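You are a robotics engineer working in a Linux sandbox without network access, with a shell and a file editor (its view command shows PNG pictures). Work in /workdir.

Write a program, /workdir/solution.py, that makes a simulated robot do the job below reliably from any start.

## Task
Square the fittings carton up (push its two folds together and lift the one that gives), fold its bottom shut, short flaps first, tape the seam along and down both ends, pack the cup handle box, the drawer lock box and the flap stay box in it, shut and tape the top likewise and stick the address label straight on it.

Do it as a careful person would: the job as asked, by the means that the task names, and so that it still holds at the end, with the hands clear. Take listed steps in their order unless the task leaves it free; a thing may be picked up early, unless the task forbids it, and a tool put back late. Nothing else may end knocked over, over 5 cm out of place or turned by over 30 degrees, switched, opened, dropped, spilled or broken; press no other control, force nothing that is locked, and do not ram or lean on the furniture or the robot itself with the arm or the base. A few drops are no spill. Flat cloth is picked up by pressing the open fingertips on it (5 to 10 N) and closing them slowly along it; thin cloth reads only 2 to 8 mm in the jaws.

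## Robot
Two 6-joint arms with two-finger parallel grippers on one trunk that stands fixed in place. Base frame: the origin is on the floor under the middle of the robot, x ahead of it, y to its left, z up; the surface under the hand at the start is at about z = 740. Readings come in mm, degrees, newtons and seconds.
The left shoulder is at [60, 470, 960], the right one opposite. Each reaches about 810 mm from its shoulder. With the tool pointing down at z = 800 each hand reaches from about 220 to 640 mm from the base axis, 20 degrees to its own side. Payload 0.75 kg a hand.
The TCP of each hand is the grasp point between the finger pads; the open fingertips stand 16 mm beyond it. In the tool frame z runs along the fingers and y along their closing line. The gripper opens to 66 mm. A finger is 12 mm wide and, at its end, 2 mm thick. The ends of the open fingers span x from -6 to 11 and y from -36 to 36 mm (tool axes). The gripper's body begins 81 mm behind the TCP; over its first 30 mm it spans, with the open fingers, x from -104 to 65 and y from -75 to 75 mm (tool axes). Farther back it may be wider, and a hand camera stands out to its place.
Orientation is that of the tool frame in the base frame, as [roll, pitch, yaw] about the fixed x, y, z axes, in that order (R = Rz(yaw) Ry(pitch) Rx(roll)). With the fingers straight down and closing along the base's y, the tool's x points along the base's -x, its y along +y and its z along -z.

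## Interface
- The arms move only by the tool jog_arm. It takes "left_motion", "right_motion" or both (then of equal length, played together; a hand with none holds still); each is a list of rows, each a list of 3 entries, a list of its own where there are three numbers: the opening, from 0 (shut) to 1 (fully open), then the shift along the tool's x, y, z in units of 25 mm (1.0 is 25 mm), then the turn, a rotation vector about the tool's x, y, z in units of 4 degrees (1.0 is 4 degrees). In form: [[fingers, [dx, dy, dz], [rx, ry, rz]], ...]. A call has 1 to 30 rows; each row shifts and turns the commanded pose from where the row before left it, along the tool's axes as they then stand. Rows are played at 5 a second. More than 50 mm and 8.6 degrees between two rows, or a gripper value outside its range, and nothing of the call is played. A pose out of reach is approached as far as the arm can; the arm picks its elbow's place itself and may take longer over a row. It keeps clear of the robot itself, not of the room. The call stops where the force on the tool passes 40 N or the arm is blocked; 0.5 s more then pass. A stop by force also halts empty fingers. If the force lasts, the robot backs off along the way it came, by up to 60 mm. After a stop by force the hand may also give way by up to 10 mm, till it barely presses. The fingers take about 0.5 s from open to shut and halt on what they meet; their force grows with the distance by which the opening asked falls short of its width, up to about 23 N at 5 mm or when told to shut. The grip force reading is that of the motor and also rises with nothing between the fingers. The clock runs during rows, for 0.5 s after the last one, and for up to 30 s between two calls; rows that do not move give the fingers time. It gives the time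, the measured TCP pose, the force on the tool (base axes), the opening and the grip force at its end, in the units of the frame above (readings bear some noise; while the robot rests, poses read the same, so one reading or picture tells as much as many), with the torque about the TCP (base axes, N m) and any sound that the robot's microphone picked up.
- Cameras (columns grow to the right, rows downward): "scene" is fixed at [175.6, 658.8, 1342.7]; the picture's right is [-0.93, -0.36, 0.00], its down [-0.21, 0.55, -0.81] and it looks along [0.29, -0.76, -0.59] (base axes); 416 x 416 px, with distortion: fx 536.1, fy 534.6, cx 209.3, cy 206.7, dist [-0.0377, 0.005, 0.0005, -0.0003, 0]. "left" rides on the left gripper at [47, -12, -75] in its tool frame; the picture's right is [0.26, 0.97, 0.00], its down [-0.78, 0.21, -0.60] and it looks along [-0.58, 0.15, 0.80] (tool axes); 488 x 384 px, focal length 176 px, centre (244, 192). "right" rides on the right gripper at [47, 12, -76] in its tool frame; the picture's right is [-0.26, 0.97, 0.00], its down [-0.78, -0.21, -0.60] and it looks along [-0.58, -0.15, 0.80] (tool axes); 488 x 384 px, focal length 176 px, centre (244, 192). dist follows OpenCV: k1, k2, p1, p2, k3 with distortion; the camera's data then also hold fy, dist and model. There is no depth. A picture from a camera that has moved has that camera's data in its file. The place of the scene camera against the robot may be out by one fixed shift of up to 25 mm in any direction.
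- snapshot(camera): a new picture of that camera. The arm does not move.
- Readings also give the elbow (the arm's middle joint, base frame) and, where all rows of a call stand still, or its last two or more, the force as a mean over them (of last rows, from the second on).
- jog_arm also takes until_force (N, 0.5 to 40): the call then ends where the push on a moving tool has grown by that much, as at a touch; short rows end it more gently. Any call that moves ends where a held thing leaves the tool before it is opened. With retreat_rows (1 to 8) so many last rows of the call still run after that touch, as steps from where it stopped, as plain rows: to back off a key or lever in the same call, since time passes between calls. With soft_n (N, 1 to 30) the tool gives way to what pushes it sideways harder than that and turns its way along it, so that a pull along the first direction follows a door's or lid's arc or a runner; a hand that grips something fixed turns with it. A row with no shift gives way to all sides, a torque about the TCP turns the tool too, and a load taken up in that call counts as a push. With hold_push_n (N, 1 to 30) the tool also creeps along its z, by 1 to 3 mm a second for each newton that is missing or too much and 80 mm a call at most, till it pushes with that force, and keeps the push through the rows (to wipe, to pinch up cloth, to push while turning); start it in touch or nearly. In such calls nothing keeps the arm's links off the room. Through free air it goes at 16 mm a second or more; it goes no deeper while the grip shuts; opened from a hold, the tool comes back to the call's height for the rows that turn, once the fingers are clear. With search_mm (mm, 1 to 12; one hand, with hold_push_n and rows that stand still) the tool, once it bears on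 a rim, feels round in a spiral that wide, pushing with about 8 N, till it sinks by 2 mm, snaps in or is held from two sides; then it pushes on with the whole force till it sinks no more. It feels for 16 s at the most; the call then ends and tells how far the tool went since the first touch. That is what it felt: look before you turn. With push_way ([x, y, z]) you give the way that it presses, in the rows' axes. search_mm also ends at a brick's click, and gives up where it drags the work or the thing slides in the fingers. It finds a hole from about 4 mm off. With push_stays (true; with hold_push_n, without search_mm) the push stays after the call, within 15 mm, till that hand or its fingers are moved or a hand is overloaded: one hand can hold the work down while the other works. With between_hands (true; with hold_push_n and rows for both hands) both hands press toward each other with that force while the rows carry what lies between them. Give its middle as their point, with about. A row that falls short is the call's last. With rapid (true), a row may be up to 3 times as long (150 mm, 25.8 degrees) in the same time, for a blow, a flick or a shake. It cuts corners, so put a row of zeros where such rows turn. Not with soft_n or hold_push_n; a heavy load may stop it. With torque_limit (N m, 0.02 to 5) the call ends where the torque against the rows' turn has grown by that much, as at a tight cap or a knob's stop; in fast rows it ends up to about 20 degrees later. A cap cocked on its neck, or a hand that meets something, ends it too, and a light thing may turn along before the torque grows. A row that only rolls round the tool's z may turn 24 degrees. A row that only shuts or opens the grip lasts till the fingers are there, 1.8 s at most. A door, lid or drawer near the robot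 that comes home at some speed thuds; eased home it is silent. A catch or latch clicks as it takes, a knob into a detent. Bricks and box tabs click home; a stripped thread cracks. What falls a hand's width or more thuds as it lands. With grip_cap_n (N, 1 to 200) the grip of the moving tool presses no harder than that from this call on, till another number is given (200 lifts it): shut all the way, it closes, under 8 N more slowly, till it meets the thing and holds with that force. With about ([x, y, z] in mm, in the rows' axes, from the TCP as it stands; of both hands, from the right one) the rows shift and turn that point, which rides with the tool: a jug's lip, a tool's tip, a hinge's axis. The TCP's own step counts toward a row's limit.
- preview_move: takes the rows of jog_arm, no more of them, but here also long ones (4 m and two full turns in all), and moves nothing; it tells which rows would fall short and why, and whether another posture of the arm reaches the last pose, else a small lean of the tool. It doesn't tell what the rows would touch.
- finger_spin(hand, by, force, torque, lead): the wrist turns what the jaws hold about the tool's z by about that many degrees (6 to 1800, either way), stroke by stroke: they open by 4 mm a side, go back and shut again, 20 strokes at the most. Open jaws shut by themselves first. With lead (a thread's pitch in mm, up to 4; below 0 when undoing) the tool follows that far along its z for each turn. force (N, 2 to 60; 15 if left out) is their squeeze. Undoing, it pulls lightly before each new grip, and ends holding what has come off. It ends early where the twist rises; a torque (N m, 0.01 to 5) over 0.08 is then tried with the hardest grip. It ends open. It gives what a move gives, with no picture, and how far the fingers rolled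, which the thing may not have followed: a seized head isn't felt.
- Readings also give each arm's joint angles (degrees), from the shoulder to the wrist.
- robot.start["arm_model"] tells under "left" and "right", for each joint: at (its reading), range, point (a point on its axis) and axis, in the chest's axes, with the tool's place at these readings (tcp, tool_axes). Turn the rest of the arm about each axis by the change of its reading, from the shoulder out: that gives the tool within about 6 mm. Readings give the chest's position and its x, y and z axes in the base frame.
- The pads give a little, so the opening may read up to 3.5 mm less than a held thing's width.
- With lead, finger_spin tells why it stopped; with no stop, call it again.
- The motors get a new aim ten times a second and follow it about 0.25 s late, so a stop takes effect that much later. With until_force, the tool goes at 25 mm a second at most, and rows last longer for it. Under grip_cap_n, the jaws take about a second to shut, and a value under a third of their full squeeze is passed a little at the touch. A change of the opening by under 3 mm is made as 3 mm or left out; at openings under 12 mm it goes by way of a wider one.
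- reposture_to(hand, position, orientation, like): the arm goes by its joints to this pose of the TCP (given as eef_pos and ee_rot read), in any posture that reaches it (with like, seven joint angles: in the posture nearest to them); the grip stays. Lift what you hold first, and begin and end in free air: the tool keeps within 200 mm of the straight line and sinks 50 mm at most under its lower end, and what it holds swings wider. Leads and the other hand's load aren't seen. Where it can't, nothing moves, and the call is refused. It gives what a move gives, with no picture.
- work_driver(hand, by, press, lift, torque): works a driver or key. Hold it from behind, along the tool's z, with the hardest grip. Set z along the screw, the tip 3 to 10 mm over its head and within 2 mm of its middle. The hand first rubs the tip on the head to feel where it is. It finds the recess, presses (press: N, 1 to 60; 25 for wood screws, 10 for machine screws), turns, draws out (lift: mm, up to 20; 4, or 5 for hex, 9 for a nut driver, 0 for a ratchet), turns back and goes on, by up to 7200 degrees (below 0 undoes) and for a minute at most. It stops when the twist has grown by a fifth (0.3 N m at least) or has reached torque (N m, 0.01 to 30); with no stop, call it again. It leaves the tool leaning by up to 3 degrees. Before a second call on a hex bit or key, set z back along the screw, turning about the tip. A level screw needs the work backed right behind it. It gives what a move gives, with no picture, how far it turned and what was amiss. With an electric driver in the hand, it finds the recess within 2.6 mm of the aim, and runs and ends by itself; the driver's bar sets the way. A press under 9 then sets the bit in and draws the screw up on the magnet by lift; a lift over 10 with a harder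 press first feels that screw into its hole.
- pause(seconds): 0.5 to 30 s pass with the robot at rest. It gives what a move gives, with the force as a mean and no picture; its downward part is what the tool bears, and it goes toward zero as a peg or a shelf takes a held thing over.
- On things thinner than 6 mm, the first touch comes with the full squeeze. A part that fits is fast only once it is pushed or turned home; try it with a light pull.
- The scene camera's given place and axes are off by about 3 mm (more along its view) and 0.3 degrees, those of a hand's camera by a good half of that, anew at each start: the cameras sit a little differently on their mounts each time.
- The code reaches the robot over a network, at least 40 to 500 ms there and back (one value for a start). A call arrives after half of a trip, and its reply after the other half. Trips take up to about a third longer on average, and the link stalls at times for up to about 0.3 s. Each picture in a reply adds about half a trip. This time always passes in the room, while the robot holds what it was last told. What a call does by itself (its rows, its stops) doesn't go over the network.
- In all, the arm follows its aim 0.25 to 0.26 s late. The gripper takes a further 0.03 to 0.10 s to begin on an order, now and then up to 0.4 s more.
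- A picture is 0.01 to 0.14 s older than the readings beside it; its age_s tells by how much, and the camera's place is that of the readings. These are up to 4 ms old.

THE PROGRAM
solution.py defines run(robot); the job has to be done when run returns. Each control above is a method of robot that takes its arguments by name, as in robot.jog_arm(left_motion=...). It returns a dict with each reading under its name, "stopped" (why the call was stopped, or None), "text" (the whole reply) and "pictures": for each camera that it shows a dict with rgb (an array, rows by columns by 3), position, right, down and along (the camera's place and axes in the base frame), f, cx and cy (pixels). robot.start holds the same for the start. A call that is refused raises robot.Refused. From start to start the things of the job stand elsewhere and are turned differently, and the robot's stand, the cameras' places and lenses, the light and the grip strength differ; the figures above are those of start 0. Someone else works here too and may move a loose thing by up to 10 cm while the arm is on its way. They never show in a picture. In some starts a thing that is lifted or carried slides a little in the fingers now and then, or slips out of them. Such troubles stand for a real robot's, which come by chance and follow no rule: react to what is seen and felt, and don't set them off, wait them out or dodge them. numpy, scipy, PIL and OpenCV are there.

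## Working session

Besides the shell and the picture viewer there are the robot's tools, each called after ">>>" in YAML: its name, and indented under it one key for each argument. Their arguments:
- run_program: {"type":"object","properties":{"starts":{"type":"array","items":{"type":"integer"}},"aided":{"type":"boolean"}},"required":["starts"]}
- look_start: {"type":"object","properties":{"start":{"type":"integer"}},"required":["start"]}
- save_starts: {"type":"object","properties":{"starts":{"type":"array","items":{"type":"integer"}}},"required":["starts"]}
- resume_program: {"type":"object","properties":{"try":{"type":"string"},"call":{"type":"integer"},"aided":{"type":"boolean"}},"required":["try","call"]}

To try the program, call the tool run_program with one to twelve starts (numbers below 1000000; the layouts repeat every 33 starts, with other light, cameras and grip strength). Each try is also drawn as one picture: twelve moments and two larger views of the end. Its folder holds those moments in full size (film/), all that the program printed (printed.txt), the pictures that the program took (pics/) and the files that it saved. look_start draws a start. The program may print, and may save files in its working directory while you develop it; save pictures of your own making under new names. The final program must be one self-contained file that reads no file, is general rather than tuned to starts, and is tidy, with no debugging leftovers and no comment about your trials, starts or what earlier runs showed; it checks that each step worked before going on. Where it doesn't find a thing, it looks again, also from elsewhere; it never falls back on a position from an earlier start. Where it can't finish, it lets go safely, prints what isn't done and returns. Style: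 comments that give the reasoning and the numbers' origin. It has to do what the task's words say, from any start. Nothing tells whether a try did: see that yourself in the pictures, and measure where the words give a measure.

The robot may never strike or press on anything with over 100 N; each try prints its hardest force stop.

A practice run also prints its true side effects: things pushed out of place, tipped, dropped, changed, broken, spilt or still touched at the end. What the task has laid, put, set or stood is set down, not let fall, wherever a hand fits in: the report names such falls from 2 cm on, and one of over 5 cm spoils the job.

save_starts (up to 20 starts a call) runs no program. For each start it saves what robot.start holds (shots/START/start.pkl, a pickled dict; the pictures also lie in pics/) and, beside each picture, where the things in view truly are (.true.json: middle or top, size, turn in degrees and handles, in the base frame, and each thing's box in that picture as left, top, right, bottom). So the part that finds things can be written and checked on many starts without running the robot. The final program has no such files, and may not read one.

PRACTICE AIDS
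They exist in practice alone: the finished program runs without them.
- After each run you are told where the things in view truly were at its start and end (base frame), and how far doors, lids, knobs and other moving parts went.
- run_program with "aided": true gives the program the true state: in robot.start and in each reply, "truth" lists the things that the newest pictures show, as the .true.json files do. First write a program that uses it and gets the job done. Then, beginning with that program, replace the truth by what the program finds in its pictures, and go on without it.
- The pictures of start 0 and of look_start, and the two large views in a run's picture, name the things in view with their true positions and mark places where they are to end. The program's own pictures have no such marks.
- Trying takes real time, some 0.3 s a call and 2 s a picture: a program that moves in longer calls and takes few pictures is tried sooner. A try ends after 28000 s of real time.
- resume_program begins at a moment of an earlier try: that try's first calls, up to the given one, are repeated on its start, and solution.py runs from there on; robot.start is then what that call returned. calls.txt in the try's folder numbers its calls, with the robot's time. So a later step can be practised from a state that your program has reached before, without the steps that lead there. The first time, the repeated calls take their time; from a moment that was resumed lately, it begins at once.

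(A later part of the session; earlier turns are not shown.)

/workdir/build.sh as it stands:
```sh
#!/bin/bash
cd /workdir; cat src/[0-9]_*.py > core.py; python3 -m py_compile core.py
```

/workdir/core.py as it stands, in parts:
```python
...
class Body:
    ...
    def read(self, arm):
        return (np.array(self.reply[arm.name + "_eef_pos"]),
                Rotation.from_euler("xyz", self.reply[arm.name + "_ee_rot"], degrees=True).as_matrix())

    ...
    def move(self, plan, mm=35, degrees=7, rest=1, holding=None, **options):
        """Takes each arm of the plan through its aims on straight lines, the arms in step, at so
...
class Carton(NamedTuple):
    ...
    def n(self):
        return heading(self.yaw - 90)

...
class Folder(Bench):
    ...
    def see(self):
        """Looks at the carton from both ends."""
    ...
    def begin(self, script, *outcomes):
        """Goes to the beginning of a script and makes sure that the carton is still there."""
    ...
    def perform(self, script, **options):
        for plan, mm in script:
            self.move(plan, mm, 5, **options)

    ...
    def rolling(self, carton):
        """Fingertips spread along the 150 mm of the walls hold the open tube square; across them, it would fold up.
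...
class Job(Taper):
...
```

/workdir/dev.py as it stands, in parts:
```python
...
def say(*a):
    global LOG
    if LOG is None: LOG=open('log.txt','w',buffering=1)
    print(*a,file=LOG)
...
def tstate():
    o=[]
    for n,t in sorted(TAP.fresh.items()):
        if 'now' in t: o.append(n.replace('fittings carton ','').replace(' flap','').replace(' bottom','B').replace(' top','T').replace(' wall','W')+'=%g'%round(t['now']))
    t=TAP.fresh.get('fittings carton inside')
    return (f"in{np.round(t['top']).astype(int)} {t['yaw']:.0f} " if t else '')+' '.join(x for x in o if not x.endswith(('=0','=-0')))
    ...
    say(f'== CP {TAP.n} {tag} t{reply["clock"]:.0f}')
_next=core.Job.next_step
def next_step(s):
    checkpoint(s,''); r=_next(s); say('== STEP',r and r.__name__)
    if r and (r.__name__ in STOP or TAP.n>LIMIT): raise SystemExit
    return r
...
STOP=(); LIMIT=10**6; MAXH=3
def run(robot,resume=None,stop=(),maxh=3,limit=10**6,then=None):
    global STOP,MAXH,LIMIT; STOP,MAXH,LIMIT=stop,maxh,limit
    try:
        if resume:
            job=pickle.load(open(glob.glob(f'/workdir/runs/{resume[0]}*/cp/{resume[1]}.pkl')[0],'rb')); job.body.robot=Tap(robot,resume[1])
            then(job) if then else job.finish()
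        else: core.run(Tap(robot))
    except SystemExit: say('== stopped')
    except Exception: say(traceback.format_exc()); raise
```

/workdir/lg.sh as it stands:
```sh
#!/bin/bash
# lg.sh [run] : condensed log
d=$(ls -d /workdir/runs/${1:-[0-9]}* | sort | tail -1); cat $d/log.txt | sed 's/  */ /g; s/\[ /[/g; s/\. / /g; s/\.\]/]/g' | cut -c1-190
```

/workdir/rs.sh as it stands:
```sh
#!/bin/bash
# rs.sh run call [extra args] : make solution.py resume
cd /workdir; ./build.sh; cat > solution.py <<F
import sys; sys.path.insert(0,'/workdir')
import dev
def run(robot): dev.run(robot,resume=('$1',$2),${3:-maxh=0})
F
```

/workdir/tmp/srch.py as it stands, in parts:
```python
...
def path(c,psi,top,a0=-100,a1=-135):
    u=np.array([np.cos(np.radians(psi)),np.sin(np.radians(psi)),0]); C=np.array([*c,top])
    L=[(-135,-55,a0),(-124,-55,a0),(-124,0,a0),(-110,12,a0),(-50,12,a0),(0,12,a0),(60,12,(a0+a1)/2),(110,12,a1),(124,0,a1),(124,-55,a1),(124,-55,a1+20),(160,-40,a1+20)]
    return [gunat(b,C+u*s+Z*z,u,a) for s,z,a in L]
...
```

```bash
cd /workdir && ./lg.sh | cut -c1-150
```

```text
== CP 137 t206
#138 t208 l [329 -19 999] e[-3 -3 4] F[-1 3 -1] o66 | r [327 -258 999] e[-1 0 -3] F[-1 0 -1] o66
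 find_carton [331.7 -178.4 88.6 81.9 0 0 0 1 0 ] agree 0.98 backW=98 frontT=1 leftW=82 rightW=82
== STEP roll
#143 t218 l [335 -43 842] e[-2 3 -9] F[-2 2 2] o66 | r [328 -313 842] e[-2 1 -2] F[-2 1 1] o66
 still_there 1.0 agree 0.99 [-1.2 -0.1 0.7]
#146 t220 l [334 -66 842] e[1 1 2] F[-2 16 1] o66 | r [329 -290 842] e[1 -3 -2] F[1 -15 -2] o66
#147 t226 l [357 -66 878] e[-24 -17 9] F[-3 2 1] o66 | r [357 -290 878] e[-9 12 1] F[-2 1 1] o66
#148 t227 l [357 -66 866] e[-23 -17 11] F[-2 1 2] o66 | r [357 -290 866] e[-9 12 1] F[-1 0 2] o66
#149 t229 l [357 -38 866] e[-3 0 -1] F[2 -3 -3] o66 | r [357 -318 866] e[0 -1 -1] F[-2 1 1] o66
#150 t230 l [357 -8 976] e[-2 2 1] F[3 -2 -1] o66 | r [357 -348 976] e[-1 0 0] F[0 0 -1] o66
== CP 150 t230
#151 t232 l [332 -59 1096] e[-3 1 -1] F[-3 4 -1] o66 | r [332 -298 1096] e[0 -2 -2] F[0 0 -1] o66
 find_carton [388.5 -181.8 134 119.1 0 0 0 0 0 ] agree 0.98 in[369 -149 911] -45 backT=1 backW=120 leftW=60 rightW=60
== STEP true_up
#156 t242 r [333 -235 1037] e[-1 -2 -5] F[-2 -2 -1] o40
#157 t244 r [333 -235 1007] e[-2 -1 -4] F[0 0 2] o40
 still_there 1.0 agree 0.98 [0.6 -0.6 0.4]
#159 t245 r [333 -235 962] e[0 0 -1] F[0 0 2] o40
#160 t247 r [333 -235 962] e[0 1 -2] F[1 0 4] o2
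#161 t250 r [248 -150 962] e[1 -2 -1] F[-1 -3 -2] o2
#162 t252 r [248 -150 962] e[1 -1 0] F[-1 -2 -1] o33
#163 t253 r [248 -150 1032] e[0 -1 -3] F[0 0 -2] o33
== CP 163 t253
#164 t257 l [325 -30 1096] e[1 0 -10] F[-2 3 -1] o66 | r [325 -270 1096] e[0 -2 -2] F[1 2 1] o66
 find_carton [320.8 -141 90.4 108.7 0 0 0 0 0 ] agree 0.96 in[325 -116 911] -90 backT=1 backW=109 frontT=1 leftW=71 rightW=71
== STEP true_up
#167 t259 l [320 9 946] e[-2 1 -10] F[1 0 2] o66 | r [322 -291 946] e[0 -2 -3] F[0 1 1] o66
#168 t261 l [320 -6 866] e[-1 1 -8] F[-2 2 2] o66 | r [322 -276 866] e[1 -2 -2] F[0 1 1] o66
 still_there 1.0 agree 0.99 [-0.5 -0.1 -0.4]
#171 t263 l [320 -29 866] e[-17 -14 8] F[-1 3 1] o66 | r [322 -253 866] e[-9 10 0] F[0 -2 0] o66
#172 t265 l [320 -29 870] e[-17 -14 6] F[1 0 -2] o66 | r [322 -253 870] e[-9 10 1] F[0 -1 -2] o66
#173 t266 l [320 -29 866] e[-16 -15 10] F[-1 2 1] o66 | r [322 -253 866] e[-8 10 4] F[0 -2 1] o66
#174 t268 l [320 -1 866] e[-2 2 0] F[1 -1 -2] o66 | r [322 -281 866] e[-1 1 1] F[0 0 0] o66
#175 t269 l [320 29 976] e[-4 4 -4] F[1 -2 -2] o66 | r [322 -311 976] e[0 1 2] F[0 0 -2] o66
== CP 175 t269
#176 t271 l [320 -21 1096] e[-4 2 -3] F[-3 3 -2] o66 | r [322 -261 1096] e[-3 1 2] F[-1 0 -2] o66
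 find_carton [329.2 -140.7 120.1 120.7 0 0 0 0 0 ] agree 0.98 in[319 -103 911] -60 backT=1 backW=120 frontT=1 leftW=60 rightW=60
== STEP true_up
#179 t275 l [310 330 1000] e[-6 0 -1] F[1 -1 0] o66
#180 t278 r [263 -179 1037] e[-3 -2 -1] F[-1 -2 -1] o40
#181 t279 r [263 -179 1007] e[-3 -2 -2] F[0 0 2] o40
 still_there 1.0 agree 0.99 [1.2 -1.6 0.2]
#183 t280 r [263 -179 962] e[0 1 0] F[0 0 1] o40
#184 t282 r [263 -179 962] e[1 1 0] F[1 0 4] o2
#185 t285 r [248 -150 962] e[0 0 0] F[-2 -2 -2] o2
#186 t287 r [248 -150 962] e[0 1 1] F[-1 -1 0] o33
#187 t288 r [248 -150 1032] e[-1 1 1] F[0 0 -2] o33
== CP 187 t288
#188 t292 l [325 -30 1096] e[-4 2 -4] F[-3 3 -2] o66 | r [325 -270 1096] e[-1 -1 2] F[2 1 1] o66
 find_carton [321.2 -134 90.8 105.3 0 0 0 0 0 ] agree 0.95 in[324 -112 911] -90 backT=1 backW=106 frontT=1 leftW=74 rightW=74
== STEP true_up
#191 t294 l [319 16 946] e[-2 0 -2] F[0 0 1] o66 | r [323 -284 946] e[2 -1 2] F[1 0 1] o66
#192 t296 l [319 1 866] e[-2 -1 0] F[-1 1 1] o66 | r [323 -269 866] e[1 1 1] F[2 -1 2] o66
 still_there 1.0 agree 0.99 [-0.8 0.4 -0.5]
#195 t298 l [320 -22 866] e[-16 -13 8] F[-2 4 2] o66 | r [323 -246 866] e[-8 11 1] F[0 -2 1] o66
#196 t300 l [320 -22 870] e[-16 -13 6] F[0 1 -2] o66 | r [323 -246 870] e[-9 11 1] F[1 -1 -2] o66
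#197 t301 l [320 -22 866] e[-16 -14 9] F[-1 3 1] o66 | r [323 -246 866] e[-9 11 2] F[0 -2 1] o66
#198 t303 l [319 6 866] e[-1 1 0] F[2 -3 -2] o66 | r [323 -274 866] e[-1 1 -1] F[2 1 0] o66
#199 t304 l [319 36 976] e[-2 3 -4] F[1 0 -2] o66 | r [324 -304 976] e[-2 1 0] F[0 1 -2] o66
== CP 199 t304
#200 t306 l [320 -14 1096] e[-3 2 -2] F[-2 3 -1] o66 | r [323 -254 1096] e[-4 1 -1] F[-3 0 -1] o66
 find_carton [334.2 -132.8 120.7 121 0 0 0 0 0 ] agree 0.98 in[324 -96 911] -59 backT=1 backW=120 frontT=1 leftW=60 rightW=60
== STEP true_up
#203 t310 l [310 330 1000] e[-4 1 0] F[1 0 1] o66
#204 t313 r [268 -172 1037] e[-2 0 -2] F[-1 -3 -1] o40
#205 t314 r [268 -172 1007] e[-3 -1 -3] F[0 1 2] o40
 still_there 1.0 agree 0.99 [1 -1.8 0.2]
#207 t316 r [268 -172 962] e[0 0 0] F[0 1 2] o40
#208 t317 r [268 -172 962] e[0 1 -1] F[1 0 4] o2
#209 t321 r [248 -150 962] e[1 0 0] F[-1 -2 -2] o2
#210 t322 r [248 -150 962] e[0 1 1] F[-1 -2 0] o33
#211 t323 r [248 -150 1032] e[-1 0 0] F[0 0 -2] o33
== CP 211 t323
#212 t327 l [325 -30 1096] e[-1 4 -3] F[-2 3 -1] o66 | r [325 -270 1096] e[0 -1 1] F[2 1 1] o66
 find_carton [322.4 -135.1 90.5 106.3 0 0 0 0 0 ] agree 0.95 in[325 -112 911] -90 backW=107 frontT=1 leftW=73 rightW=73
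== STEP true_up
#215 t330 l [321 15 946] e[-2 1 -2] F[0 0 1] o66 | r [324 -285 946] e[2 2 0] F[0 0 2] o66
#216 t331 l [321 0 866] e[0 -1 1] F[-2 2 1] o66 | r [324 -270 866] e[2 0 -1] F[2 0 1] o66
 still_there 1.0 agree 0.99 [-1.1 0.5 -0.1]
#219 t333 l [321 -23 866] e[-16 -12 8] F[-1 3 0] o66 | r [323 -247 866] e[-9 10 0] F[0 -2 0] o66
#220 t336 l [321 -23 870] e[-15 -13 5] F[0 1 -2] o66 | r [323 -247 870] e[-8 10 2] F[2 -1 -3] o66
#221 t336 l [321 -23 866] e[-16 -13 8] F[-2 2 1] o66 | r [323 -247 866] e[-10 10 1] F[-1 -1 0] o66
#222 t338 l [321 5 866] e[-2 1 -1] F[2 -3 -2] o66 | r [324 -275 866] e[-2 1 0] F[1 1 -2] o66
#223 t340 l [321 35 976] e[-3 3 -3] F[1 0 -1] o66 | r [324 -305 976] e[-2 1 0] F[-1 1 -1] o66
== CP 223 t340
#224 t342 l [321 -15 1096] e[-1 4 -5] F[-2 3 -2] o66 | r [323 -255 1096] e[-4 -1 2] F[-3 -1 -3] o66
 find_carton [327.4 -134.3 119.5 120.8 0 0 0 0 0 ] agree 0.98 in[317 -97 911] -61 backT=1 backW=120 frontT=1 leftW=60 rightW=60
== STEP true_up
#227 t346 l [310 330 1000] e[-6 3 -1] F[2 -2 1] o66
#228 t348 r [260 -172 1037] e[-3 -3 1] F[-2 -3 -1] o40
#229 t349 r [260 -172 1007] e[-2 -2 1] F[0 0 2] o40
 still_there 1.0 agree 0.99 [1.4 -2.4 0.2]
#231 t351 r [260 -172 962] e[0 0 -1] F[0 0 1] o40
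#232 t352 r [260 -172 962] e[0 0 -2] F[1 1 3] o2
#233 t354 r [248 -150 962] e[1 0 -1] F[-1 -2 -2] o2
#234 t356 r [248 -150 962] e[0 1 0] F[-1 -2 0] o33
#235 t357 r [248 -150 1032] e[0 -1 -2] F[0 0 -2] o33
== CP 235 t357
#236 t361 l [325 -30 1096] e[0 4 -5] F[-2 2 -2] o66 | r [325 -270 1096] e[-1 -1 -1] F[2 1 2] o66
 find_carton [319.7 -135.8 90.9 107.1 0 0 0 0 0 ] agree 0.96 in[323 -112 911] -90 backW=108 frontB=-1 frontT=1 leftW=72 rightW=72
== STEP true_up
#239 t363 l [317 14 946] e[-3 2 -1] F[0 0 2] o66 | r [322 -286 946] e[-1 0 -2] F[1 0 1] o66
#240 t365 l [318 -1 866] e[-2 3 1] F[-1 2 1] o66 | r [322 -271 866] e[1 -2 -2] F[0 -1 1] o66
 still_there 1.0 agree 0.99 [-0.5 -0 -0.4]
#243 t367 l [318 -24 866] e[-15 -14 7] F[0 4 1] o66 | r [321 -248 866] e[-11 11 -1] F[1 -1 0] o66
#244 t369 l [318 -24 870] e[-14 -13 5] F[0 1 -2] o66 | r [321 -248 870] e[-8 12 4] F[2 -1 -2] o66
#245 t370 l [318 -24 866] e[-14 -15 9] F[-1 1 1] o66 | r [321 -248 866] e[-9 12 1] F[-1 -1 1] o66
#246 t372 l [318 4 866] e[0 0 -1] F[1 -2 -2] o66 | r [322 -276 866] e[-1 3 0] F[0 0 0] o66
#247 t373 l [317 34 976] e[-2 0 -3] F[1 0 -2] o66 | r [322 -306 976] e[-2 3 2] F[0 1 -2] o66
== CP 247 t373
#248 t375 l [318 -16 1096] e[-4 1 -5] F[-1 3 -3] o66 | r [321 -255 1096] e[-3 3 4] F[-2 -1 -2] o66
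 find_carton [330.7 -135 120.6 119.9 0 0 0 0 0 ] agree 0.98 in[319 -97 911] -59 backW=120 frontB=-1 frontT=1 leftW=60 rightW=60
== STEP true_up
#251 t379 l [310 330 1000] e[-7 -2 0] F[3 -1 0] o66
#252 t382 r [264 -174 1037] e[-4 1 1] F[-2 -2 -2] o40
#253 t383 r [264 -174 1007] e[-4 1 1] F[0 0 1] o40
 still_there 1.0 agree 0.98 [0.4 0.2 0.1]
#255 t385 r [264 -174 962] e[-2 2 -2] F[0 0 2] o40
#256 t386 r [264 -174 962] e[-1 2 -2] F[1 1 4] o2
#257 t389 r [248 -150 962] e[-1 0 -1] F[-1 -3 -2] o2
#258 t391 r [248 -150 962] e[-1 0 -1] F[-1 -2 0] o33
#259 t392 r [248 -150 1032] e[-1 -1 -1] F[0 0 -2] o33
== CP 259 t392
#260 t396 l [325 -30 1096] e[-2 1 -5] F[-2 4 -2] o66 | r [325 -270 1096] e[-2 0 -2] F[2 1 1] o66
 find_carton [320.5 -135.9 91 105.2 0 0 0 0 0 ] agree 0.95 in[323 -114 911] -90 backT=1 backW=106 frontT=1 leftW=74 rightW=74
== STEP true_up
#263 t398 l [318 14 946] e[-1 0 -1] F[0 -2 0] o66 | r [323 -286 946] e[-1 0 -2] F[0 0 1] o66
#264 t400 l [318 -1 866] e[1 0 1] F[-2 2 1] o66 | r [323 -271 866] e[0 1 -3] F[1 0 0] o66
 still_there 1.0 agree 0.99 [-0.8 -0 -0.6]
#267 t402 l [318 -24 866] e[-16 -13 4] F[-1 3 0] o66 | r [323 -248 866] e[-10 9 1] F[0 -2 0] o66
#268 t404 l [318 -24 870] e[-15 -13 2] F[0 1 -2] o66 | r [323 -248 870] e[-9 9 2] F[1 -1 -2] o66
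#269 t405 l [318 -24 866] e[-16 -14 9] F[0 2 2] o66 | r [323 -248 866] e[-9 9 3] F[0 0 1] o66
#270 t407 l [318 4 866] e[-1 -1 -2] F[2 -2 -3] o66 | r [323 -276 866] e[-1 -1 1] F[1 0 2] o66
#271 t408 l [317 34 976] e[-3 -1 -5] F[0 0 -2] o66 | r [324 -306 976] e[-2 0 2] F[0 0 -3] o66
== CP 271 t408
#272 t410 l [318 -16 1096] e[-3 0 -7] F[-3 3 -2] o66 | r [323 -255 1096] e[-3 -3 1] F[-2 0 -2] o66
 find_carton [333 -135.6 120.4 121.1 0 0 0 0 0 ] agree 0.98 in[322 -98 911] -60 backW=120 frontT=1 leftW=60 rightW=60
== STEP true_up
#275 t414 l [310 330 1000] e[-10 -2 -3] F[2 -1 0] o66
#276 t417 r [267 -175 1037] e[-1 -5 0] F[-2 -2 -2] o40
#277 t418 r [267 -175 1007] e[-1 -5 1] F[0 0 2] o40
 still_there 1.0 agree 0.99 [1.2 -2.6 0.3]
#279 t420 r [267 -175 962] e[-1 0 -1] F[0 1 2] o40
#280 t421 r [267 -175 962] e[-1 0 -1] F[1 1 4] o2
#281 t424 r [248 -150 962] e[1 0 -1] F[-1 -2 -1] o2
#282 t426 r [248 -150 962] e[0 0 -1] F[-1 -2 0] o33
#283 t427 r [248 -150 1032] e[0 0 -1] F[1 0 -2] o33
== CP 283 t427
#284 t431 l [325 -30 1096] e[-5 1 -8] F[-2 4 -2] o66 | r [325 -270 1096] e[0 -1 -1] F[2 1 2] o66
 find_carton [321.7 -136.5 91.4 107.4 0 0 0 0 0 ] agree 0.96 in[325 -113 911] -89 backW=108 frontT=1 leftW=72 rightW=72
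== STEP true_up
#287 t434 l [318 14 946] e[-3 1 -4] F[1 0 1] o66 | r [325 -286 946] e[-1 2 -2] F[0 0 0] o66
#288 t435 l [318 -1 866] e[-2 1 -2] F[-1 1 1] o66 | r [325 -271 866] e[-1 0 0] F[1 0 1] o66
 still_there 1.0 agree 0.99 [-0.7 0.2 -0.5]
#291 t437 l [319 -24 866] e[-14 -14 8] F[-2 4 2] o66 | r [324 -248 866] e[-9 9 0] F[-1 -1 1] o66
#292 t439 l [319 -24 870] e[-14 -14 6] F[0 1 -2] o66 | r [324 -248 870] e[-9 10 0] F[1 -1 -2] o66
#293 t440 l [319 -24 866] e[-14 -14 8] F[-1 3 1] o66 | r [324 -248 866] e[-10 11 1] F[-1 -1 1] o66
#294 t442 l [318 4 866] e[1 0 -1] F[2 -2 -3] o66 | r [325 -276 866] e[0 2 -1] F[-1 0 2] o66
#295 t444 l [318 33 976] e[0 1 0] F[2 0 -2] o66 | r [326 -306 976] e[2 1 -1] F[0 1 -3] o66
== CP 295 t444
#296 t445 l [319 -17 1096] e[1 2 -3] F[-2 4 -2] o66 | r [325 -256 1096] e[-1 -1 0] F[-2 1 -3] o66
 find_carton [330.6 -135.5 120.7 120.3 0 0 0 0 0 ] agree 0.98 in[319 -98 911] -59 backW=120 frontT=1 leftW=60 rightW=60
== STEP true_up
#299 t450 l [310 330 1000] e[-1 1 0] F[3 -2 0] o66
#300 t452 r [264 -175 1037] e[-1 0 -1] F[-2 -2 -2] o40
#301 t453 r [264 -175 1007] e[-1 0 -1] F[0 1 2] o40
 still_there 1.0 agree 0.98 [0.7 -1.1 0.2]
#303 t455 r [264 -175 962] e[-1 0 0] F[0 0 2] o40
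#304 t456 r [264 -175 962] e[-1 0 0] F[1 1 4] o2
#305 t460 r [248 -150 962] e[1 -1 0] F[-1 -5 0] o2
#306 t461 r [248 -150 962] e[0 -1 0] F[-1 -2 0] o33
#307 t462 r [248 -150 1032] e[1 -1 0] F[0 0 -1] o33
== CP 307 t462
#308 t466 l [325 -30 1096] e[2 3 -2] F[-3 4 -2] o66 | r [325 -270 1096] e[-1 -3 0] F[1 0 1] o66
 find_carton [322 -136.9 91.6 106 0 0 0 0 0 ] agree 0.95 in[325 -113 911] -89 backW=107 frontT=1 leftW=73 rightW=73
== STEP true_up
#311 t469 l [318 13 946] e[1 3 -1] F[0 0 2] o66 | r [326 -287 946] e[0 -1 -2] F[2 0 1] o66
#312 t470 l [318 -2 866] e[1 1 0] F[-1 2 1] o66 | r [326 -272 866] e[1 -1 -2] F[0 -1 2] o66
 still_there 1.0 agree 0.99 [-0.4 0.5 -0.9]
#315 t472 l [319 -25 866] e[-15 -15 8] F[-1 3 2] o66 | r [325 -249 866] e[-11 11 1] F[0 -2 0] o66
#316 t474 l [319 -25 870] e[-15 -15 6] F[0 1 -2] o66 | r [325 -249 870] e[-9 12 2] F[1 -1 -2] o66
#317 t475 l [319 -25 866] e[-15 -15 10] F[-2 3 1] o66 | r [325 -249 866] e[-11 12 2] F[-1 -1 2] o66
#318 t477 l [318 3 866] e[-2 -1 1] F[2 -1 -2] o66 | r [326 -277 866] e[0 0 0] F[1 0 0] o66
#319 t479 l [317 33 976] e[-3 -1 -3] F[2 -2 -2] o66 | r [327 -307 976] e[0 1 1] F[0 0 -2] o66
== CP 319 t479
#320 t480 l [319 -17 1096] e[-5 -1 -5] F[-3 4 -1] o66 | r [325 -257 1096] e[-3 -3 2] F[0 0 -1] o66
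 find_carton [329.3 -138.1 121.6 119.5 0 0 0 0 0 ] agree 0.98 in[318 -103 911] -58 backW=119 frontT=1 leftW=61 rightW=61
== STEP true_up
#323 t485 l [310 330 1000] e[-6 -2 0] F[0 -1 0] o66
#324 t487 r [264 -178 1037] e[-1 -3 1] F[-1 -3 -2] o40
#325 t488 r [264 -178 1007] e[-2 -4 0] F[0 2 2] o40
 still_there 1.0 agree 0.99 [1.2 -2.4 0.3]
#327 t490 r [264 -178 962] e[0 0 0] F[0 0 1] o40
#328 t492 r [264 -178 962] e[1 1 -2] F[1 1 4] o2
#329 t495 r [248 -150 962] e[1 1 0] F[-2 -2 -1] o2
#330 t496 r [248 -150 962] e[0 2 0] F[-1 -1 0] o33
#331 t498 r [248 -150 1032] e[1 1 0] F[1 0 -1] o33
== CP 331 t498
#332 t501 l [325 -30 1096] e[-4 2 -4] F[-3 3 -2] o66 | r [325 -270 1096] e[0 -1 1] F[2 0 1] o66
 find_carton [319.6 -137.1 90.5 106.1 0 0 0 0 0 ] agree 0.95 in[322 -113 911] -90 backW=107 frontB=-1 frontT=1 leftW=73 rightW=73
== STEP true_up
#335 t504 l [318 13 946] e[-3 -2 1] F[0 0 1] o66 | r [321 -287 946] e[1 0 -2] F[0 0 1] o66
#336 t505 l [319 -2 866] e[0 0 1] F[-2 1 1] o66 | r [321 -272 866] e[2 0 -1] F[0 -1 2] o66
 still_there 1.0 agree 0.99 [-1.1 1 -0.3]
#339 t507 l [319 -25 866] e[-16 -14 8] F[-1 2 1] o66 | r [321 -249 866] e[-9 10 0] F[0 -1 0] o66
#340 t509 l [319 -25 870] e[-16 -15 8] F[1 0 -2] o66 | r [321 -249 870] e[-8 10 2] F[0 -1 -2] o66
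#341 t510 l [319 -25 866] e[-16 -15 10] F[-1 3 1] o66 | r [321 -249 866] e[-9 10 2] F[-1 -2 2] o66
#342 t512 l [319 3 866] e[0 -1 0] F[2 -1 -2] o66 | r [321 -277 866] e[1 0 0] F[1 1 -1] o66
#343 t514 l [318 33 976] e[-3 0 -3] F[1 0 -1] o66 | r [321 -307 976] e[-1 0 0] F[0 0 -2] o66
== CP 343 t514
#344 t515 l [319 -17 1096] e[0 1 -3] F[-1 3 -1] o66 | r [321 -257 1096] e[-1 -2 1] F[-1 -1 -2] o66
 find_carton [323.7 -138.7 119.7 119.2 0 0 0 0 0 ] agree 0.98 in[313 -100 911] -60 backW=120 frontB=-1 frontT=1 leftW=60 rightW=60
== STEP true_up
#347 t520 l [310 330 1000] e[-3 -1 -1] F[3 -1 0] o66
#348 t522 r [257 -177 1037] e[-1 -2 1] F[-1 -2 -1] o40
#349 t523 r [257 -177 1007] e[0 -2 0] F[0 0 1] o40
 still_there 1.0 agree 0.98 [0.9 0.5 0 ]
#351 t525 r [257 -177 962] e[0 -2 0] F[0 0 1] o40
#352 t527 r [257 -177 962] e[0 -1 0] F[1 0 4] o2
#353 t529 r [248 -150 962] e[-1 -1 0] F[-2 -3 -2] o2
#354 t530 r [248 -150 962] e[-1 0 0] F[-1 -2 -1] o33
#355 t532 r [248 -150 1032] e[-1 -1 0] F[0 0 -2] o33
== CP 355 t532
#356 t535 l [325 -30 1096] e[0 1 -5] F[-1 3 -2] o66 | r [325 -270 1096] e[-3 -1 0] F[0 0 1] o66
 find_carton [320 -135.2 91 107.2 0 0 0 0 0 ] agree 0.95 in[323 -111 911] -90 backW=108 frontT=1 leftW=72 rightW=72
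< truncated lines 227-531 >
...66] e[-10 10 0] F[1 -1 0] o66
#652 t966 l [320 -24 870] e[-14 -14 7] F[0 1 -2] o66 | r [323 -248 870] e[-10 10 0] F[1 -1 -3] o66
#653 t967 l [320 -24 866] e[-14 -15 12] F[-1 2 1] o66 | r [323 -248 866] e[-9 10 2] F[-1 -1 1] o66
#654 t968 l [319 4 866] e[1 0 2] F[2 -2 -2] o66 | r [324 -276 866] e[-1 -1 0] F[0 1 1] o66
#655 t970 l [319 34 976] e[0 1 0] F[0 0 -2] o66 | r [324 -306 976] e[0 0 1] F[0 0 -2] o66
== CP 655 t970
#656 t972 l [320 -16 1096] e[-1 -1 -1] F[-3 3 -2] o66 | r [323 -255 1096] e[-5 -2 1] F[-2 0 -2] o66
 find_carton [325.5 -134.4 120.7 122 0 0 0 0 0 ] agree 0.98 in[315 -98 911] -60 backT=1 backW=120 frontT=1 leftW=60 rightW=60
== STEP true_up
#659 t976 l [310 330 1000] e[-1 0 2] F[2 -1 1] o66
#660 t979 r [259 -174 1037] e[-4 -2 1] F[-2 -2 -2] o40
#661 t980 r [259 -174 1007] e[-3 -2 1] F[0 1 0] o40
 still_there 1.0 agree 0.98 [1.7 -3.7 0.3]
#663 t982 r [259 -174 962] e[0 0 -1] F[0 1 2] o40
#664 t983 r [259 -174 962] e[0 0 -1] F[1 0 3] o2
#665 t986 r [248 -150 962] e[1 -1 -1] F[-1 -2 -1] o2
#666 t988 r [248 -150 962] e[2 0 0] F[-1 -2 -1] o33
#667 t989 r [248 -150 1032] e[1 0 -1] F[0 1 -3] o33
== CP 667 t989
#668 t993 l [325 -30 1096] e[-1 1 0] F[-2 3 -2] o66 | r [325 -270 1096] e[-1 -2 -1] F[1 1 1] o66
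 find_carton [323.2 -135.8 90.6 105.6 0 0 0 0 0 ] agree 0.95 in[326 -112 911] -90 backT=1 backW=107 frontT=1 leftW=73 rightW=73
== STEP true_up
#671 t996 l [322 14 946] e[0 1 3] F[-1 0 2] o66 | r [325 -286 946] e[0 -3 -4] F[1 0 1] o66
#672 t997 l [322 -1 866] e[0 0 4] F[-2 2 1] o66 | r [325 -271 866] e[1 -3 -3] F[1 -1 0] o66
 still_there 1.0 agree 0.99 [-0.6 0.8 -0.7]
#675 t999 l [322 -24 866] e[-14 -12 7] F[-2 3 1] o66 | r [324 -248 866] e[-11 10 -1] F[-2 -2 0] o66
#676 t1002 l [322 -24 870] e[-14 -13 4] F[0 1 -2] o66 | r [324 -248 870] e[-9 11 2] F[0 -1 -2] o66
#677 t1002 l [322 -24 866] e[-14 -13 8] F[-1 2 1] o66 | r [324 -248 866] e[-8 11 3] F[-1 -1 2] o66
#678 t1004 l [322 4 866] e[0 0 -2] F[1 -2 -2] o66 | r [325 -276 866] e[1 0 0] F[0 0 0] o66
#679 t1006 l [321 34 976] e[-1 1 -3] F[1 -2 -3] o66 | r [325 -306 976] e[-2 1 4] F[-1 1 -2] o66
== CP 679 t1006
#680 t1008 l [322 -16 1096] e[-1 2 -6] F[-2 2 -2] o66 | r [324 -255 1096] e[-4 1 5] F[-3 -1 -1] o66
 find_carton [330.3 -134.2 119.7 120.5 0 0 0 0 0 ] agree 0.98 in[320 -97 911] -60 backT=1 backW=120 frontT=1 leftW=60 rightW=60
== STEP true_up
#683 t1012 l [310 330 1000] e[-5 -1 0] F[2 -1 1] o66
#684 t1014 r [263 -172 1037] e[-2 -1 2] F[-2 -2 -1] o40
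#685 t1015 r [263 -172 1007] e[-2 -1 2] F[-1 1 1] o40
 still_there 1.0 agree 0.99 [0.4 -1.3 0.2]
#687 t1017 r [263 -172 962] e[0 0 1] F[0 1 2] o40
#688 t1019 r [263 -172 962] e[1 0 0] F[1 1 5] o2
#689 t1021 r [248 -150 962] e[3 -1 0] F[-2 -3 1] o2
#690 t1022 r [248 -150 962] e[0 1 0] F[-1 -1 1] o33
#691 t1023 r [248 -150 1032] e[0 0 0] F[0 0 -1] o33
== CP 691 t1023
#692 t1027 l [325 -30 1096] e[-1 1 -6] F[-1 4 -1] o66 | r [325 -270 1096] e[-2 -2 0] F[2 1 1] o66
 find_carton [330.8 -138.7 91.6 110.5 0 0 0 0 0 ] agree 0.95 in[335 -112 911] -90 backT=1 backW=111 frontB=1 frontT=1 leftW=69 rightW=69
== STEP true_up
#695 t1030 l [327 11 946] e[2 0 -1] F[0 0 2] o66 | r [335 -289 946] e[1 -2 2] F[1 1 0] o66
#696 t1031 l [327 -4 866] e[1 0 -1] F[0 1 1] o66 | r [335 -274 866] e[3 -3 0] F[1 -1 2] o66
 still_there 1.0 agree 0.99 [-0.6 -1 -1.4]
#699 t1033 l [328 -27 866] e[-17 -13 9] F[-1 3 2] o66 | r [334 -251 866] e[-10 12 0] F[0 -2 0] o66
#700 t1036 l [328 -27 870] e[-17 -14 6] F[0 1 -2] o66 | r [334 -251 870] e[-11 12 0] F[1 -1 -2] o66
#701 t1037 l [328 -27 866] e[-16 -15 10] F[0 2 1] o66 | r [334 -251 866] e[-10 12 1] F[-1 -1 2] o66
#702 t1038 l [327 1 866] e[-1 2 -1] F[2 -2 -2] o66 | r [335 -279 866] e[-1 1 -2] F[0 0 0] o66
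#703 t1040 l [326 31 976] e[-1 2 -3] F[0 0 -2] o66 | r [336 -309 976] e[-1 1 2] F[0 0 -3] o66
== CP 703 t1040
#704 t1042 l [327 -19 1096] e[-6 0 -5] F[-2 3 -2] o66 | r [334 -258 1096] e[-3 2 -3] F[-1 0 -2] o66
 find_carton [339.3 -137.8 121.6 120.3 0 0 0 0 0 ] agree 0.98 in[327 -101 911] -58 backT=1 backW=120 frontB=1 frontT=1 leftW=60 rightW=60
== STEP true_up
#707 t1046 l [310 330 1000] e[-6 0 1] F[2 0 -1] o66
#708 t1048 r [274 -178 1037] e[-5 1 -1] F[-2 -3 -2] o40
#709 t1050 r [274 -178 1007] e[-5 1 -2] F[1 0 1] o40
 still_there 1.0 agree 0.99 [1.1 -1.2 0.3]
#711 t1051 r [274 -178 962] e[-1 1 1] F[1 1 0] o40
#712 t1053 r [274 -178 962] e[0 1 0] F[1 1 4] o2
#713 t1056 r [248 -150 962] e[1 -1 0] F[-1 -3 0] o2
#714 t1058 r [248 -150 962] e[0 0 1] F[-1 -2 -1] o33
#715 t1059 r [248 -150 1032] e[-2 -3 0] F[0 0 -1] o33
== CP 715 t1059
#716 t1063 l [325 -30 1096] e[-3 1 -5] F[-3 3 -2] o66 | r [325 -270 1096] e[-3 -3 0] F[2 1 1] o66
 find_carton [321.3 -140.1 90.8 108.1 0 0 0 0 0 ] agree 0.95 in[325 -114 911] -90 backT=1 backW=109 frontT=1 leftW=71 rightW=71
== STEP true_up
#719 t1065 l [319 10 946] e[-3 3 0] F[0 0 2] o66 | r [323 -290 946] e[-1 -1 -1] F[1 0 2] o66
#720 t1067 l [319 -5 866] e[-1 2 0] F[-2 2 1] o66 | r [323 -275 866] e[3 0 1] F[1 -1 1] o66
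 still_there 1.0 agree 0.99 [-0.8 -0 -1 ]
#723 t1069 l [320 -28 866] e[-16 -14 9] F[-2 3 0] o66 | r [323 -252 866] e[-9 10 0] F[2 -2 0] o66
#724 t1071 l [320 -28 870] e[-16 -15 6] F[0 1 -2] o66 | r [323 -252 870] e[-10 10 1] F[1 -1 -2] o66
#725 t1072 l [320 -28 866] e[-16 -15 9] F[-1 2 2] o66 | r [323 -252 866] e[-10 10 1] F[0 -2 2] o66
#726 t1074 l [319 0 866] e[0 -1 0] F[2 -3 -3] o66 | r [323 -280 866] e[-1 -1 -1] F[0 0 1] o66
#727 t1075 l [319 30 976] e[-1 0 -3] F[1 0 -2] o66 | r [324 -310 976] e[-3 0 0] F[0 1 -3] o66
== CP 727 t1075
#728 t1077 l [320 -20 1096] e[-2 -1 -2] F[-2 2 -2] o66 | r [323 -260 1096] e[-5 0 -2] F[-2 0 -1] o66
 find_carton [325.6 -140.6 119.9 119.9 0 0 0 0 0 ] agree 0.98 in[315 -103 911] -60 backT=1 backW=120 frontT=1 leftW=60 rightW=60
== STEP true_up
#731 t1082 l [310 330 1000] e[0 0 2] F[2 0 0] o66
#732 t1084 r [259 -179 1037] e[-4 -2 -2] F[-2 -2 -2] o40
#733 t1085 r [259 -179 1007] e[-4 -3 -3] F[1 0 2] o40
 still_there 1.0 agree 0.98 [0.3 -0.3 0.2]
#735 t1087 r [259 -179 962] e[1 2 1] F[0 1 1] o40
#736 t1088 r [259 -179 962] e[1 2 0] F[1 0 4] o2
#737 t1090 r [248 -150 962] e[1 1 0] F[0 -2 -1] o2
#738 t1092 r [248 -150 962] e[1 1 1] F[-1 -2 -1] o33
#739 t1093 r [248 -150 1032] e[1 2 -1] F[1 0 -1] o33
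== CP 739 t1093
#740 t1097 l [325 -30 1096] e[0 0 -3] F[-3 4 -1] o66 | r [325 -270 1096] e[0 -1 1] F[4 0 2] o66
 find_carton [322.4 -135.4 90.9 105.5 0 0 0 0 0 ] agree 0.95 in[325 -112 911] -90 backT=1 backW=107 frontT=1 leftW=73 rightW=73
== STEP true_up
#743 t1099 l [320 15 946] e[0 -3 2] F[0 -1 1] o66 | r [325 -285 946] e[4 0 -1] F[0 0 0] o66
#744 t1101 l [320 0 866] e[0 -2 0] F[-2 1 1] o66 | r [325 -270 866] e[6 -1 -1] F[0 0 2] o66
 still_there 1.0 agree 0.99 [-1 0.8 -0.6]
#747 t1103 l [321 -23 866] e[-16 -14 8] F[-2 3 1] o66 | r [324 -247 866] e[-10 9 -3] F[0 -1 -2] o66
#748 t1105 l [321 -23 870] e[-15 -14 6] F[0 1 -2] o66 | r [324 -247 870] e[-9 10 2] F[2 -1 -3] o66
#749 t1106 l [321 -23 866] e[-15 -14 10] F[-1 2 0] o66 | r [324 -247 866] e[-10 10 2] F[-1 -1 1] o66
#750 t1108 l [320 5 866] e[0 3 0] F[2 -2 -3] o66 | r [325 -275 866] e[0 0 0] F[1 1 0] o66
#751 t1109 l [320 35 976] e[-2 2 -1] F[0 0 -1] o66 | r [325 -305 976] e[-2 1 1] F[-1 0 -2] o66
== CP 751 t1109
#752 t1111 l [321 -16 1096] e[-3 0 -3] F[-2 2 -1] o66 | r [324 -255 1096] e[-5 0 1] F[-2 -1 -2] o66
 find_carton [321.7 -135.3 120 119.7 0 0 0 0 0 ] agree 0.98 in[311 -97 911] -60 backT=1 backW=120 frontT=1 leftW=60 rightW=60
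== STEP true_up
#755 t1116 l [310 330 1000] e[-4 0 0] F[3 -1 -1] o66
#756 t1118 r [255 -174 1037] e[-5 -3 0] F[-2 -2 -2] o40
#757 t1119 r [255 -174 1007] e[-5 -2 1] F[0 1 2] o40
 still_there 1.0 agree 0.98 [0.4 -0.1 0.2]
#759 t1121 r [255 -174 962] e[0 0 0] F[0 0 1] o40
#760 t1122 r [255 -174 962] e[1 0 0] F[1 0 4] o2
#761 t1126 r [248 -150 962] e[1 0 0] F[-1 -2 0] o2
#762 t1127 r [248 -150 962] e[1 0 0] F[-1 -2 0] o33
#763 t1128 r [248 -150 1032] e[0 -1 0] F[0 0 -2] o33
== CP 763 t1128
#764 t1132 l [325 -30 1096] e[-3 3 -8] F[-2 3 -2] o66 | r [325 -270 1096] e[0 -3 0] F[2 1 2] o66
 find_carton [322.5 -134 91.3 105.5 0 0 0 0 0 ] agree 0.95 in[325 -111 911] -89 backT=1 backW=107 frontT=1 leftW=73 rightW=73
== STEP true_up
#767 t1134 l [319 16 946] e[-1 1 -1] F[1 -1 2] o66 | r [326 -284 946] e[3 -1 0] F[1 -1 1] o66
#768 t1136 l [319 1 866] e[-1 3 0] F[-2 1 2] o66 | r [326 -269 866] e[4 -3 -2] F[1 -1 2] o66
 still_there 1.0 agree 0.99 [-0.8 -0.4 -1 ]
#771 t1138 l [320 -22 866] e[-15 -16 9] F[-2 3 1] o66 | r [325 -246 866] e[-10 11 -2] F[3 0 -2] o66
#772 t1140 l [320 -22 870] e[-14 -17 7] F[0 0 -2] o66 | r [325 -246 870] e[-9 12 2] F[1 -1 -2] o66
#773 t1141 l [320 -22 866] e[-15 -16 9] F[-1 3 2] o66 | r [325 -246 866] e[-8 12 3] F[0 -2 2] o66
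#774 t1143 l [319 6 866] e[2 -1 0] F[2 -3 -3] o66 | r [326 -274 866] e[0 1 1] F[1 0 1] o66
#775 t1144 l [319 36 976] e[0 0 0] F[1 0 -2] o66 | r [326 -304 976] e[-1 1 0] F[0 -1 -2] o66
== CP 775 t1144
#776 t1146 l [320 -14 1096] e[-1 -3 1] F[-2 4 -1] o66 | r [325 -254 1096] e[-3 -1 -1] F[0 0 -2] o66
 find_carton [324.9 -136.7 121.6 119 0 0 0 0 0 ] agree 0.98 in[313 -101 911] -58 backT=1 backW=119 frontT=1 leftW=61 rightW=61
== STEP true_up
#779 t1151 l [310 330 1000] e[-1 -1 3] F[2 -1 0] o66
#780 t1153 r [259 -177 1037] e[-3 -2 0] F[-1 -2 -1] o40
#781 t1154 r [259 -177 1007] e[-2 -1 -1] F[1 0 1] o40
 still_there 1.0 agree 0.98 [0.4 -0.1 0.1]
#783 t1156 r [259 -177 962] e[-1 1 1] F[0 0 1] o40
#784 t1158 r [259 -177 962] e[0 2 1] F[0 1 4] o2
#785 t1161 r [248 -150 962] e[-1 0 1] F[-2 -1 -2] o2
#786 t1162 r [248 -150 962] e[0 0 1] F[-1 -2 0] o33
#787 t1164 r [248 -150 1032] e[-1 -2 1] F[0 0 -1] o33
== CP 787 t1164
#788 t1167 l [325 -30 1096] e[0 -1 -2] F[-2 4 -2] o66 | r [325 -270 1096] e[-3 -1 3] F[3 1 1] o66
 find_carton [320.5 -137.4 90.7 106.8 0 0 0 0 0 ] agree 0.95 in[323 -114 911] -90 backT=1 backW=107 frontT=1 leftW=73 rightW=73
== STEP true_up
#791 t1170 l [319 13 946] e[1 -2 1] F[0 1 1] o66 | r [322 -287 946] e[1 1 3] F[1 0 1] o66
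#792 t1171 l [319 -2 866] e[1 -3 0] F[-2 2 1] o66 | r [322 -272 866] e[4 -1 3] F[1 1 1] o66
 still_there 1.0 agree 0.99 [-0.8 0.4 -0.1]
#795 t1173 l [319 -25 866] e[-16 -13 9] F[-2 2 1] o66 | r [322 -249 866] e[-9 11 0] F[0 -2 1] o66
#796 t1176 l [319 -25 870] e[-16 -13 7] F[0 0 -2] o66 | r [322 -249 870] e[-10 11 1] F[2 -1 -2] o66
#797 t1176 l [319 -25 866] e[-15 -14 12] F[-1 2 2] o66 | r [322 -249 866] e[-10 12 2] F[1 -1 2] o66
#798 t1178 l [319 3 866] e[-1 2 1] F[2 -2 -2] o66 | r [322 -277 866] e[-1 2 0] F[0 0 1] o66
#799 t1180 l [318 33 976] e[-2 1 0] F[1 -2 -2] o66 | r [323 -307 976] e[-3 2 0] F[1 0 -2] o66
== CP 799 t1180
#800 t1182 l [319 -18 1096] e[-3 0 -5] F[-2 3 -2] o66 | r [322 -257 1096] e[-6 0 2] F[-2 0 -2] o66
 find_carton [327.6 -135.5 120.4 120.9 0 0 0 0 0 ] agree 0.98 in[317 -98 911] -60 backT=1 backW=120 frontT=1 leftW=60 rightW=60
== STEP true_up
#803 t1186 l [310 330 1000] e[-4 -1 3] F[2 -1 0] o66
#804 t1188 r [261 -174 1037] e[-5 1 -1] F[-1 -3 -2] o40
#805 t1189 r [261 -174 1007] e[-6 0 -1] F[-1 0 2] o40
 still_there 1.0 agree 0.99 [0.8 -1.8 0.3]
#807 t1191 r [261 -174 962] e[0 1 -1] F[-1 0 1] o40
#808 t1193 r [261 -174 962] e[0 1 -2] F[0 1 4] o2
#809 t1196 r [248 -150 962] e[4 -2 -2] F[-1 -3 1] o2
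#810 t1197 r [248 -150 962] e[3 -1 -2] F[-1 -2 0] o33
#811 t1199 r [248 -150 1032] e[2 1 -1] F[0 1 -1] o33
== CP 811 t1199
#812 t1202 l [325 -30 1096] e[-1 2 -5] F[-3 3 -2] o66 | r [325 -270 1096] e[-1 -3 -2] F[3 1 2] o66
 find_carton [325.6 -138.4 91.1 107.9 0 0 0 0 0 ] agree 0.96 in[329 -114 911] -89 backT=1 backW=108 frontT=1 leftW=72 rightW=72
== STEP true_up
#815 t1205 l [323 12 946] e[-1 2 2] F[-1 -1 0] o66 | r [328 -288 946] e[3 -3 0] F[1 0 1] o66
#816 t1206 l [323 -3 866] e[2 2 0] F[-2 2 2] o66 | r [328 -273 866] e[3 -3 -1] F[1 0 0] o66
 still_there 1.0 agree 0.99 [-0.7 0.4 -0.3]
#819 t1208 l [324 -26 866] e[-17 -15 9] F[-2 3 1] o66 | r [328 -250 866] e[-10 10 -1] F[-2 -1 1] o66
#820 t1210 l [324 -26 870] e[-16 -16 6] F[1 0 -2] o66 | r [328 -250 870] e[-8 11 0] F[1 -1 -2] o66
#821 t1212 l [324 -26 866] e[-16 -16 11] F[0 2 0] o66 | r [328 -250 866] e[-9 11 -1] F[-1 -1 1] o66
#822 t1213 l [323 2 866] e[-2 -1 0] F[1 -3 -2] o66 | r [328 -278 866] e[0 1 -1] F[0 0 1] o66
#823 t1215 l [322 32 976] e[-4 1 0] F[1 0 -2] o66 | r [329 -308 976] e[-1 1 0] F[0 0 -3] o66
== CP 823 t1215
#824 t1217 l [323 -19 1096] e[-5 -3 0] F[-2 3 -2] o66 | r [328 -258 1096] e[-6 0 0] F[-2 0 -2] o66
 find_carton [330.5 -138.4 121 120.4 0 0 0 0 0 ] agree 0.98 in[319 -101 911] -59 backT=1 backW=120 frontT=1 leftW=60 rightW=60
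== STEP true_up
#827 t1221 l [310 330 1000] e[-3 -4 3] F[1 0 0] o66
#828 t1224 r [265 -178 1037] e[-5 -1 -2] F[-2 -3 -1] o40
#829 t1225 r [265 -178 1007] e[-5 0 -1] F[0 1 1] o40
 still_there 1.0 agree 0.99 [0.5 -1.1 0.2]
#831 t1226 r [265 -178 962] e[0 1 -1] F[0 -1 1] o40
#832 t1228 r [265 -178 962] e[0 1 -2] F[0 1 4] o2
#833 t1231 r [248 -150 962] e[1 -1 -1] F[-2 -3 -2] o2
#834 t1232 r [248 -150 962] e[1 -1 -1] F[-1 -2 0] o33
#835 t1234 r [248 -150 1032] e[1 -1 -1] F[1 0 -2] o33
== CP 835 t1234
#836 t1238 l [325 -30 1096] e[-5 -2 -3] F[-1 3 -1] o66 | r [325 -270 1096] e[-1 -2 0] F[2 1 1] o66
 find_carton [322.9 -136.3 90.6 106.1 0 0 0 0 0 ] agree 0.96 in[325 -113 911] -90 backT=1 backW=107 leftW=73 rightW=73
== STEP true_up
#839 t1240 l [321 14 946] e[-3 -1 0] F[2 0 1] o66 | r [324 -286 946] e[3 -4 -1] F[0 0 1] o66
#840 t1242 l [321 -1 866] e[-1 -2 3] F[-1 1 2] o66 | r [324 -271 866] e[3 -4 -2] F[-2 0 1] o66
 still_there 1.0 agree 0.99 [-1 0.6 -0.2]
#843 t1244 l [322 -24 866] e[-16 -13 6] F[-2 4 2] o66 | r [324 -248 866] e[-10 12 -2] F[1 -1 -2] o66
#844 t1246 l [322 -24 870] e[-17 -14 4] F[0 1 -2] o66 | r [324 -248 870] e[-7 12 2] F[1 -1 -3] o66
#845 t1247 l [322 -24 866] e[-15 -14 7] F[-2 2 1] o66 | r [324 -248 866] e[-8 13 3] F[0 -1 1] o66
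#846 t1248 l [321 4 866] e[-1 1 -2] F[2 -2 -2] o66 | r [324 -276 866] e[0 3 1] F[2 -1 -1] o66
#847 t1250 l [321 34 976] e[-2 1 -2] F[2 -1 0] o66 | r [325 -306 976] e[-1 4 1] F[1 0 -2] o66
== CP 847 t1250
#848 t1252 l [322 -17 1096] e[-5 2 -8] F[-1 4 -2] o66 | r [324 -256 1096] e[-8 2 3] F[-1 -1 -2] o66
 find_carton [333.5 -134.9 120.7 120.6 0 0 0 0 0 ] agree 0.98 in[323 -97 911] -59 backT=1 backW=120 leftW=60 rightW=60
== STEP true_up
#851 t1256 l [310 330 1000] e[-6 0 -1] F[1 -2 1] o66
#852 t1259 r [267 -174 1037] e[-8 1 1] F[-2 -3 -2] o40
#853 t1260 r [267 -174 1007] e[-9 1 1] F[1 2 2] o40
 still_there 1.0 agree 0.99 [0.5 -1.1 0.1]
#855 t1261 r [267 -174 962] e[1 0 1] F[0 1 0] o40
#856 t1263 r [267 -174 962] e[2 1 1] F[0 1 4] o2
#857 t1266 r [248 -150 962] e[2 0 0] F[0 -2 -1] o2
#858 t1268 r [248 -150 962] e[3 1 1] F[-1 -2 0] o33
#859 t1269 r [248 -150 1032] e[1 -1 -1] F[0 -1 -2] o33
Traceback (most recent call last):
 File "/workdir/dev.py", line 95, in run
 then(job) if then else job.finish()
 ~~~~~~~~~~^^
 File "/workdir/core.py", line 1595, in finish
 raise Hitch("too many steps have gone wrong")
core.Hitch: too many steps have gone wrong
```

```bash
cd /workdir && cat > lg.sh <<'E'
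#!/bin/bash
# lg.sh [run] [first] [count] : condensed log
d=$(ls -d /workdir/runs/${1:-[0-9]}* | sort | tail -1); cat $d/log.txt | sed 's/  */ /g; s/\[ /[/g; s/\. / /g; s/\.\]/]/g; s/ o66//g' | cut -c1-150 | tail -n +${2:-1} | head -${3:-60}; echo "($(wc -l < $d/log.txt) lines)"
E
cat > sl.sh <<'E'
#!/bin/bash
# sl.sh [run] : only steps, finds, hitches
d=$(ls -d /workdir/runs/${1:-[0-9]}* | sort | tail -1); grep -v "^#\|still_there 1" $d/log.txt | sed 's/  */ /g; s/\[ /[/g; s/\. / /g; s/\.\]/]/g' | cut -c1-170 | tail -n +${2:-1} | head -${3:-60}
E
chmod +x sl.sh
python3 - <<'E'
s=open('/workdir/dev.py').read()
s=s.replace("""    if r and (r.__name__ in STOP or TAP.n>LIMIT): raise SystemExit""","""    SEEN.append(r and r.__name__)
    if r and (r.__name__ in STOP or TAP.n>LIMIT or (MAXH<3 and SEEN[-5:]==[r.__name__]*5)): raise SystemExit""").replace("_next=core.Job.next_step","_next=core.Job.next_step; SEEN=[]")
s=s.replace("    except Exception: say(traceback.format_exc()); raise","    except Exception: say(traceback.format_exc()[-600:])")
open('/workdir/dev.py','w').write(s)
E
cat > solution.py <<'E'
import sys; sys.path.insert(0,'/workdir')
import dev
from core import *
def walls():
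    T=dev.TAP.fresh; return ' '.join(f"{n[16:20]}{np.array(T[n]['centre']).astype(int)}" for n in('fittings carton left wall','fittings carton right wall') if n in T)+' '+dev.tstate()
def then(j):
    c=j.see(); s=j.rolling(c); j.begin(s); j.perform(s[1:2]); dev.say(walls())
    for k in range(7):
        j.move({a:s[2][0][a][k] for a in j.arms},12,5); dev.say(walls())
    j.perform(s[3:]); dev.say(walls())
def run(robot): dev.run(robot,resume=('061',137),then=then)
E
```

```text
(no output)
```

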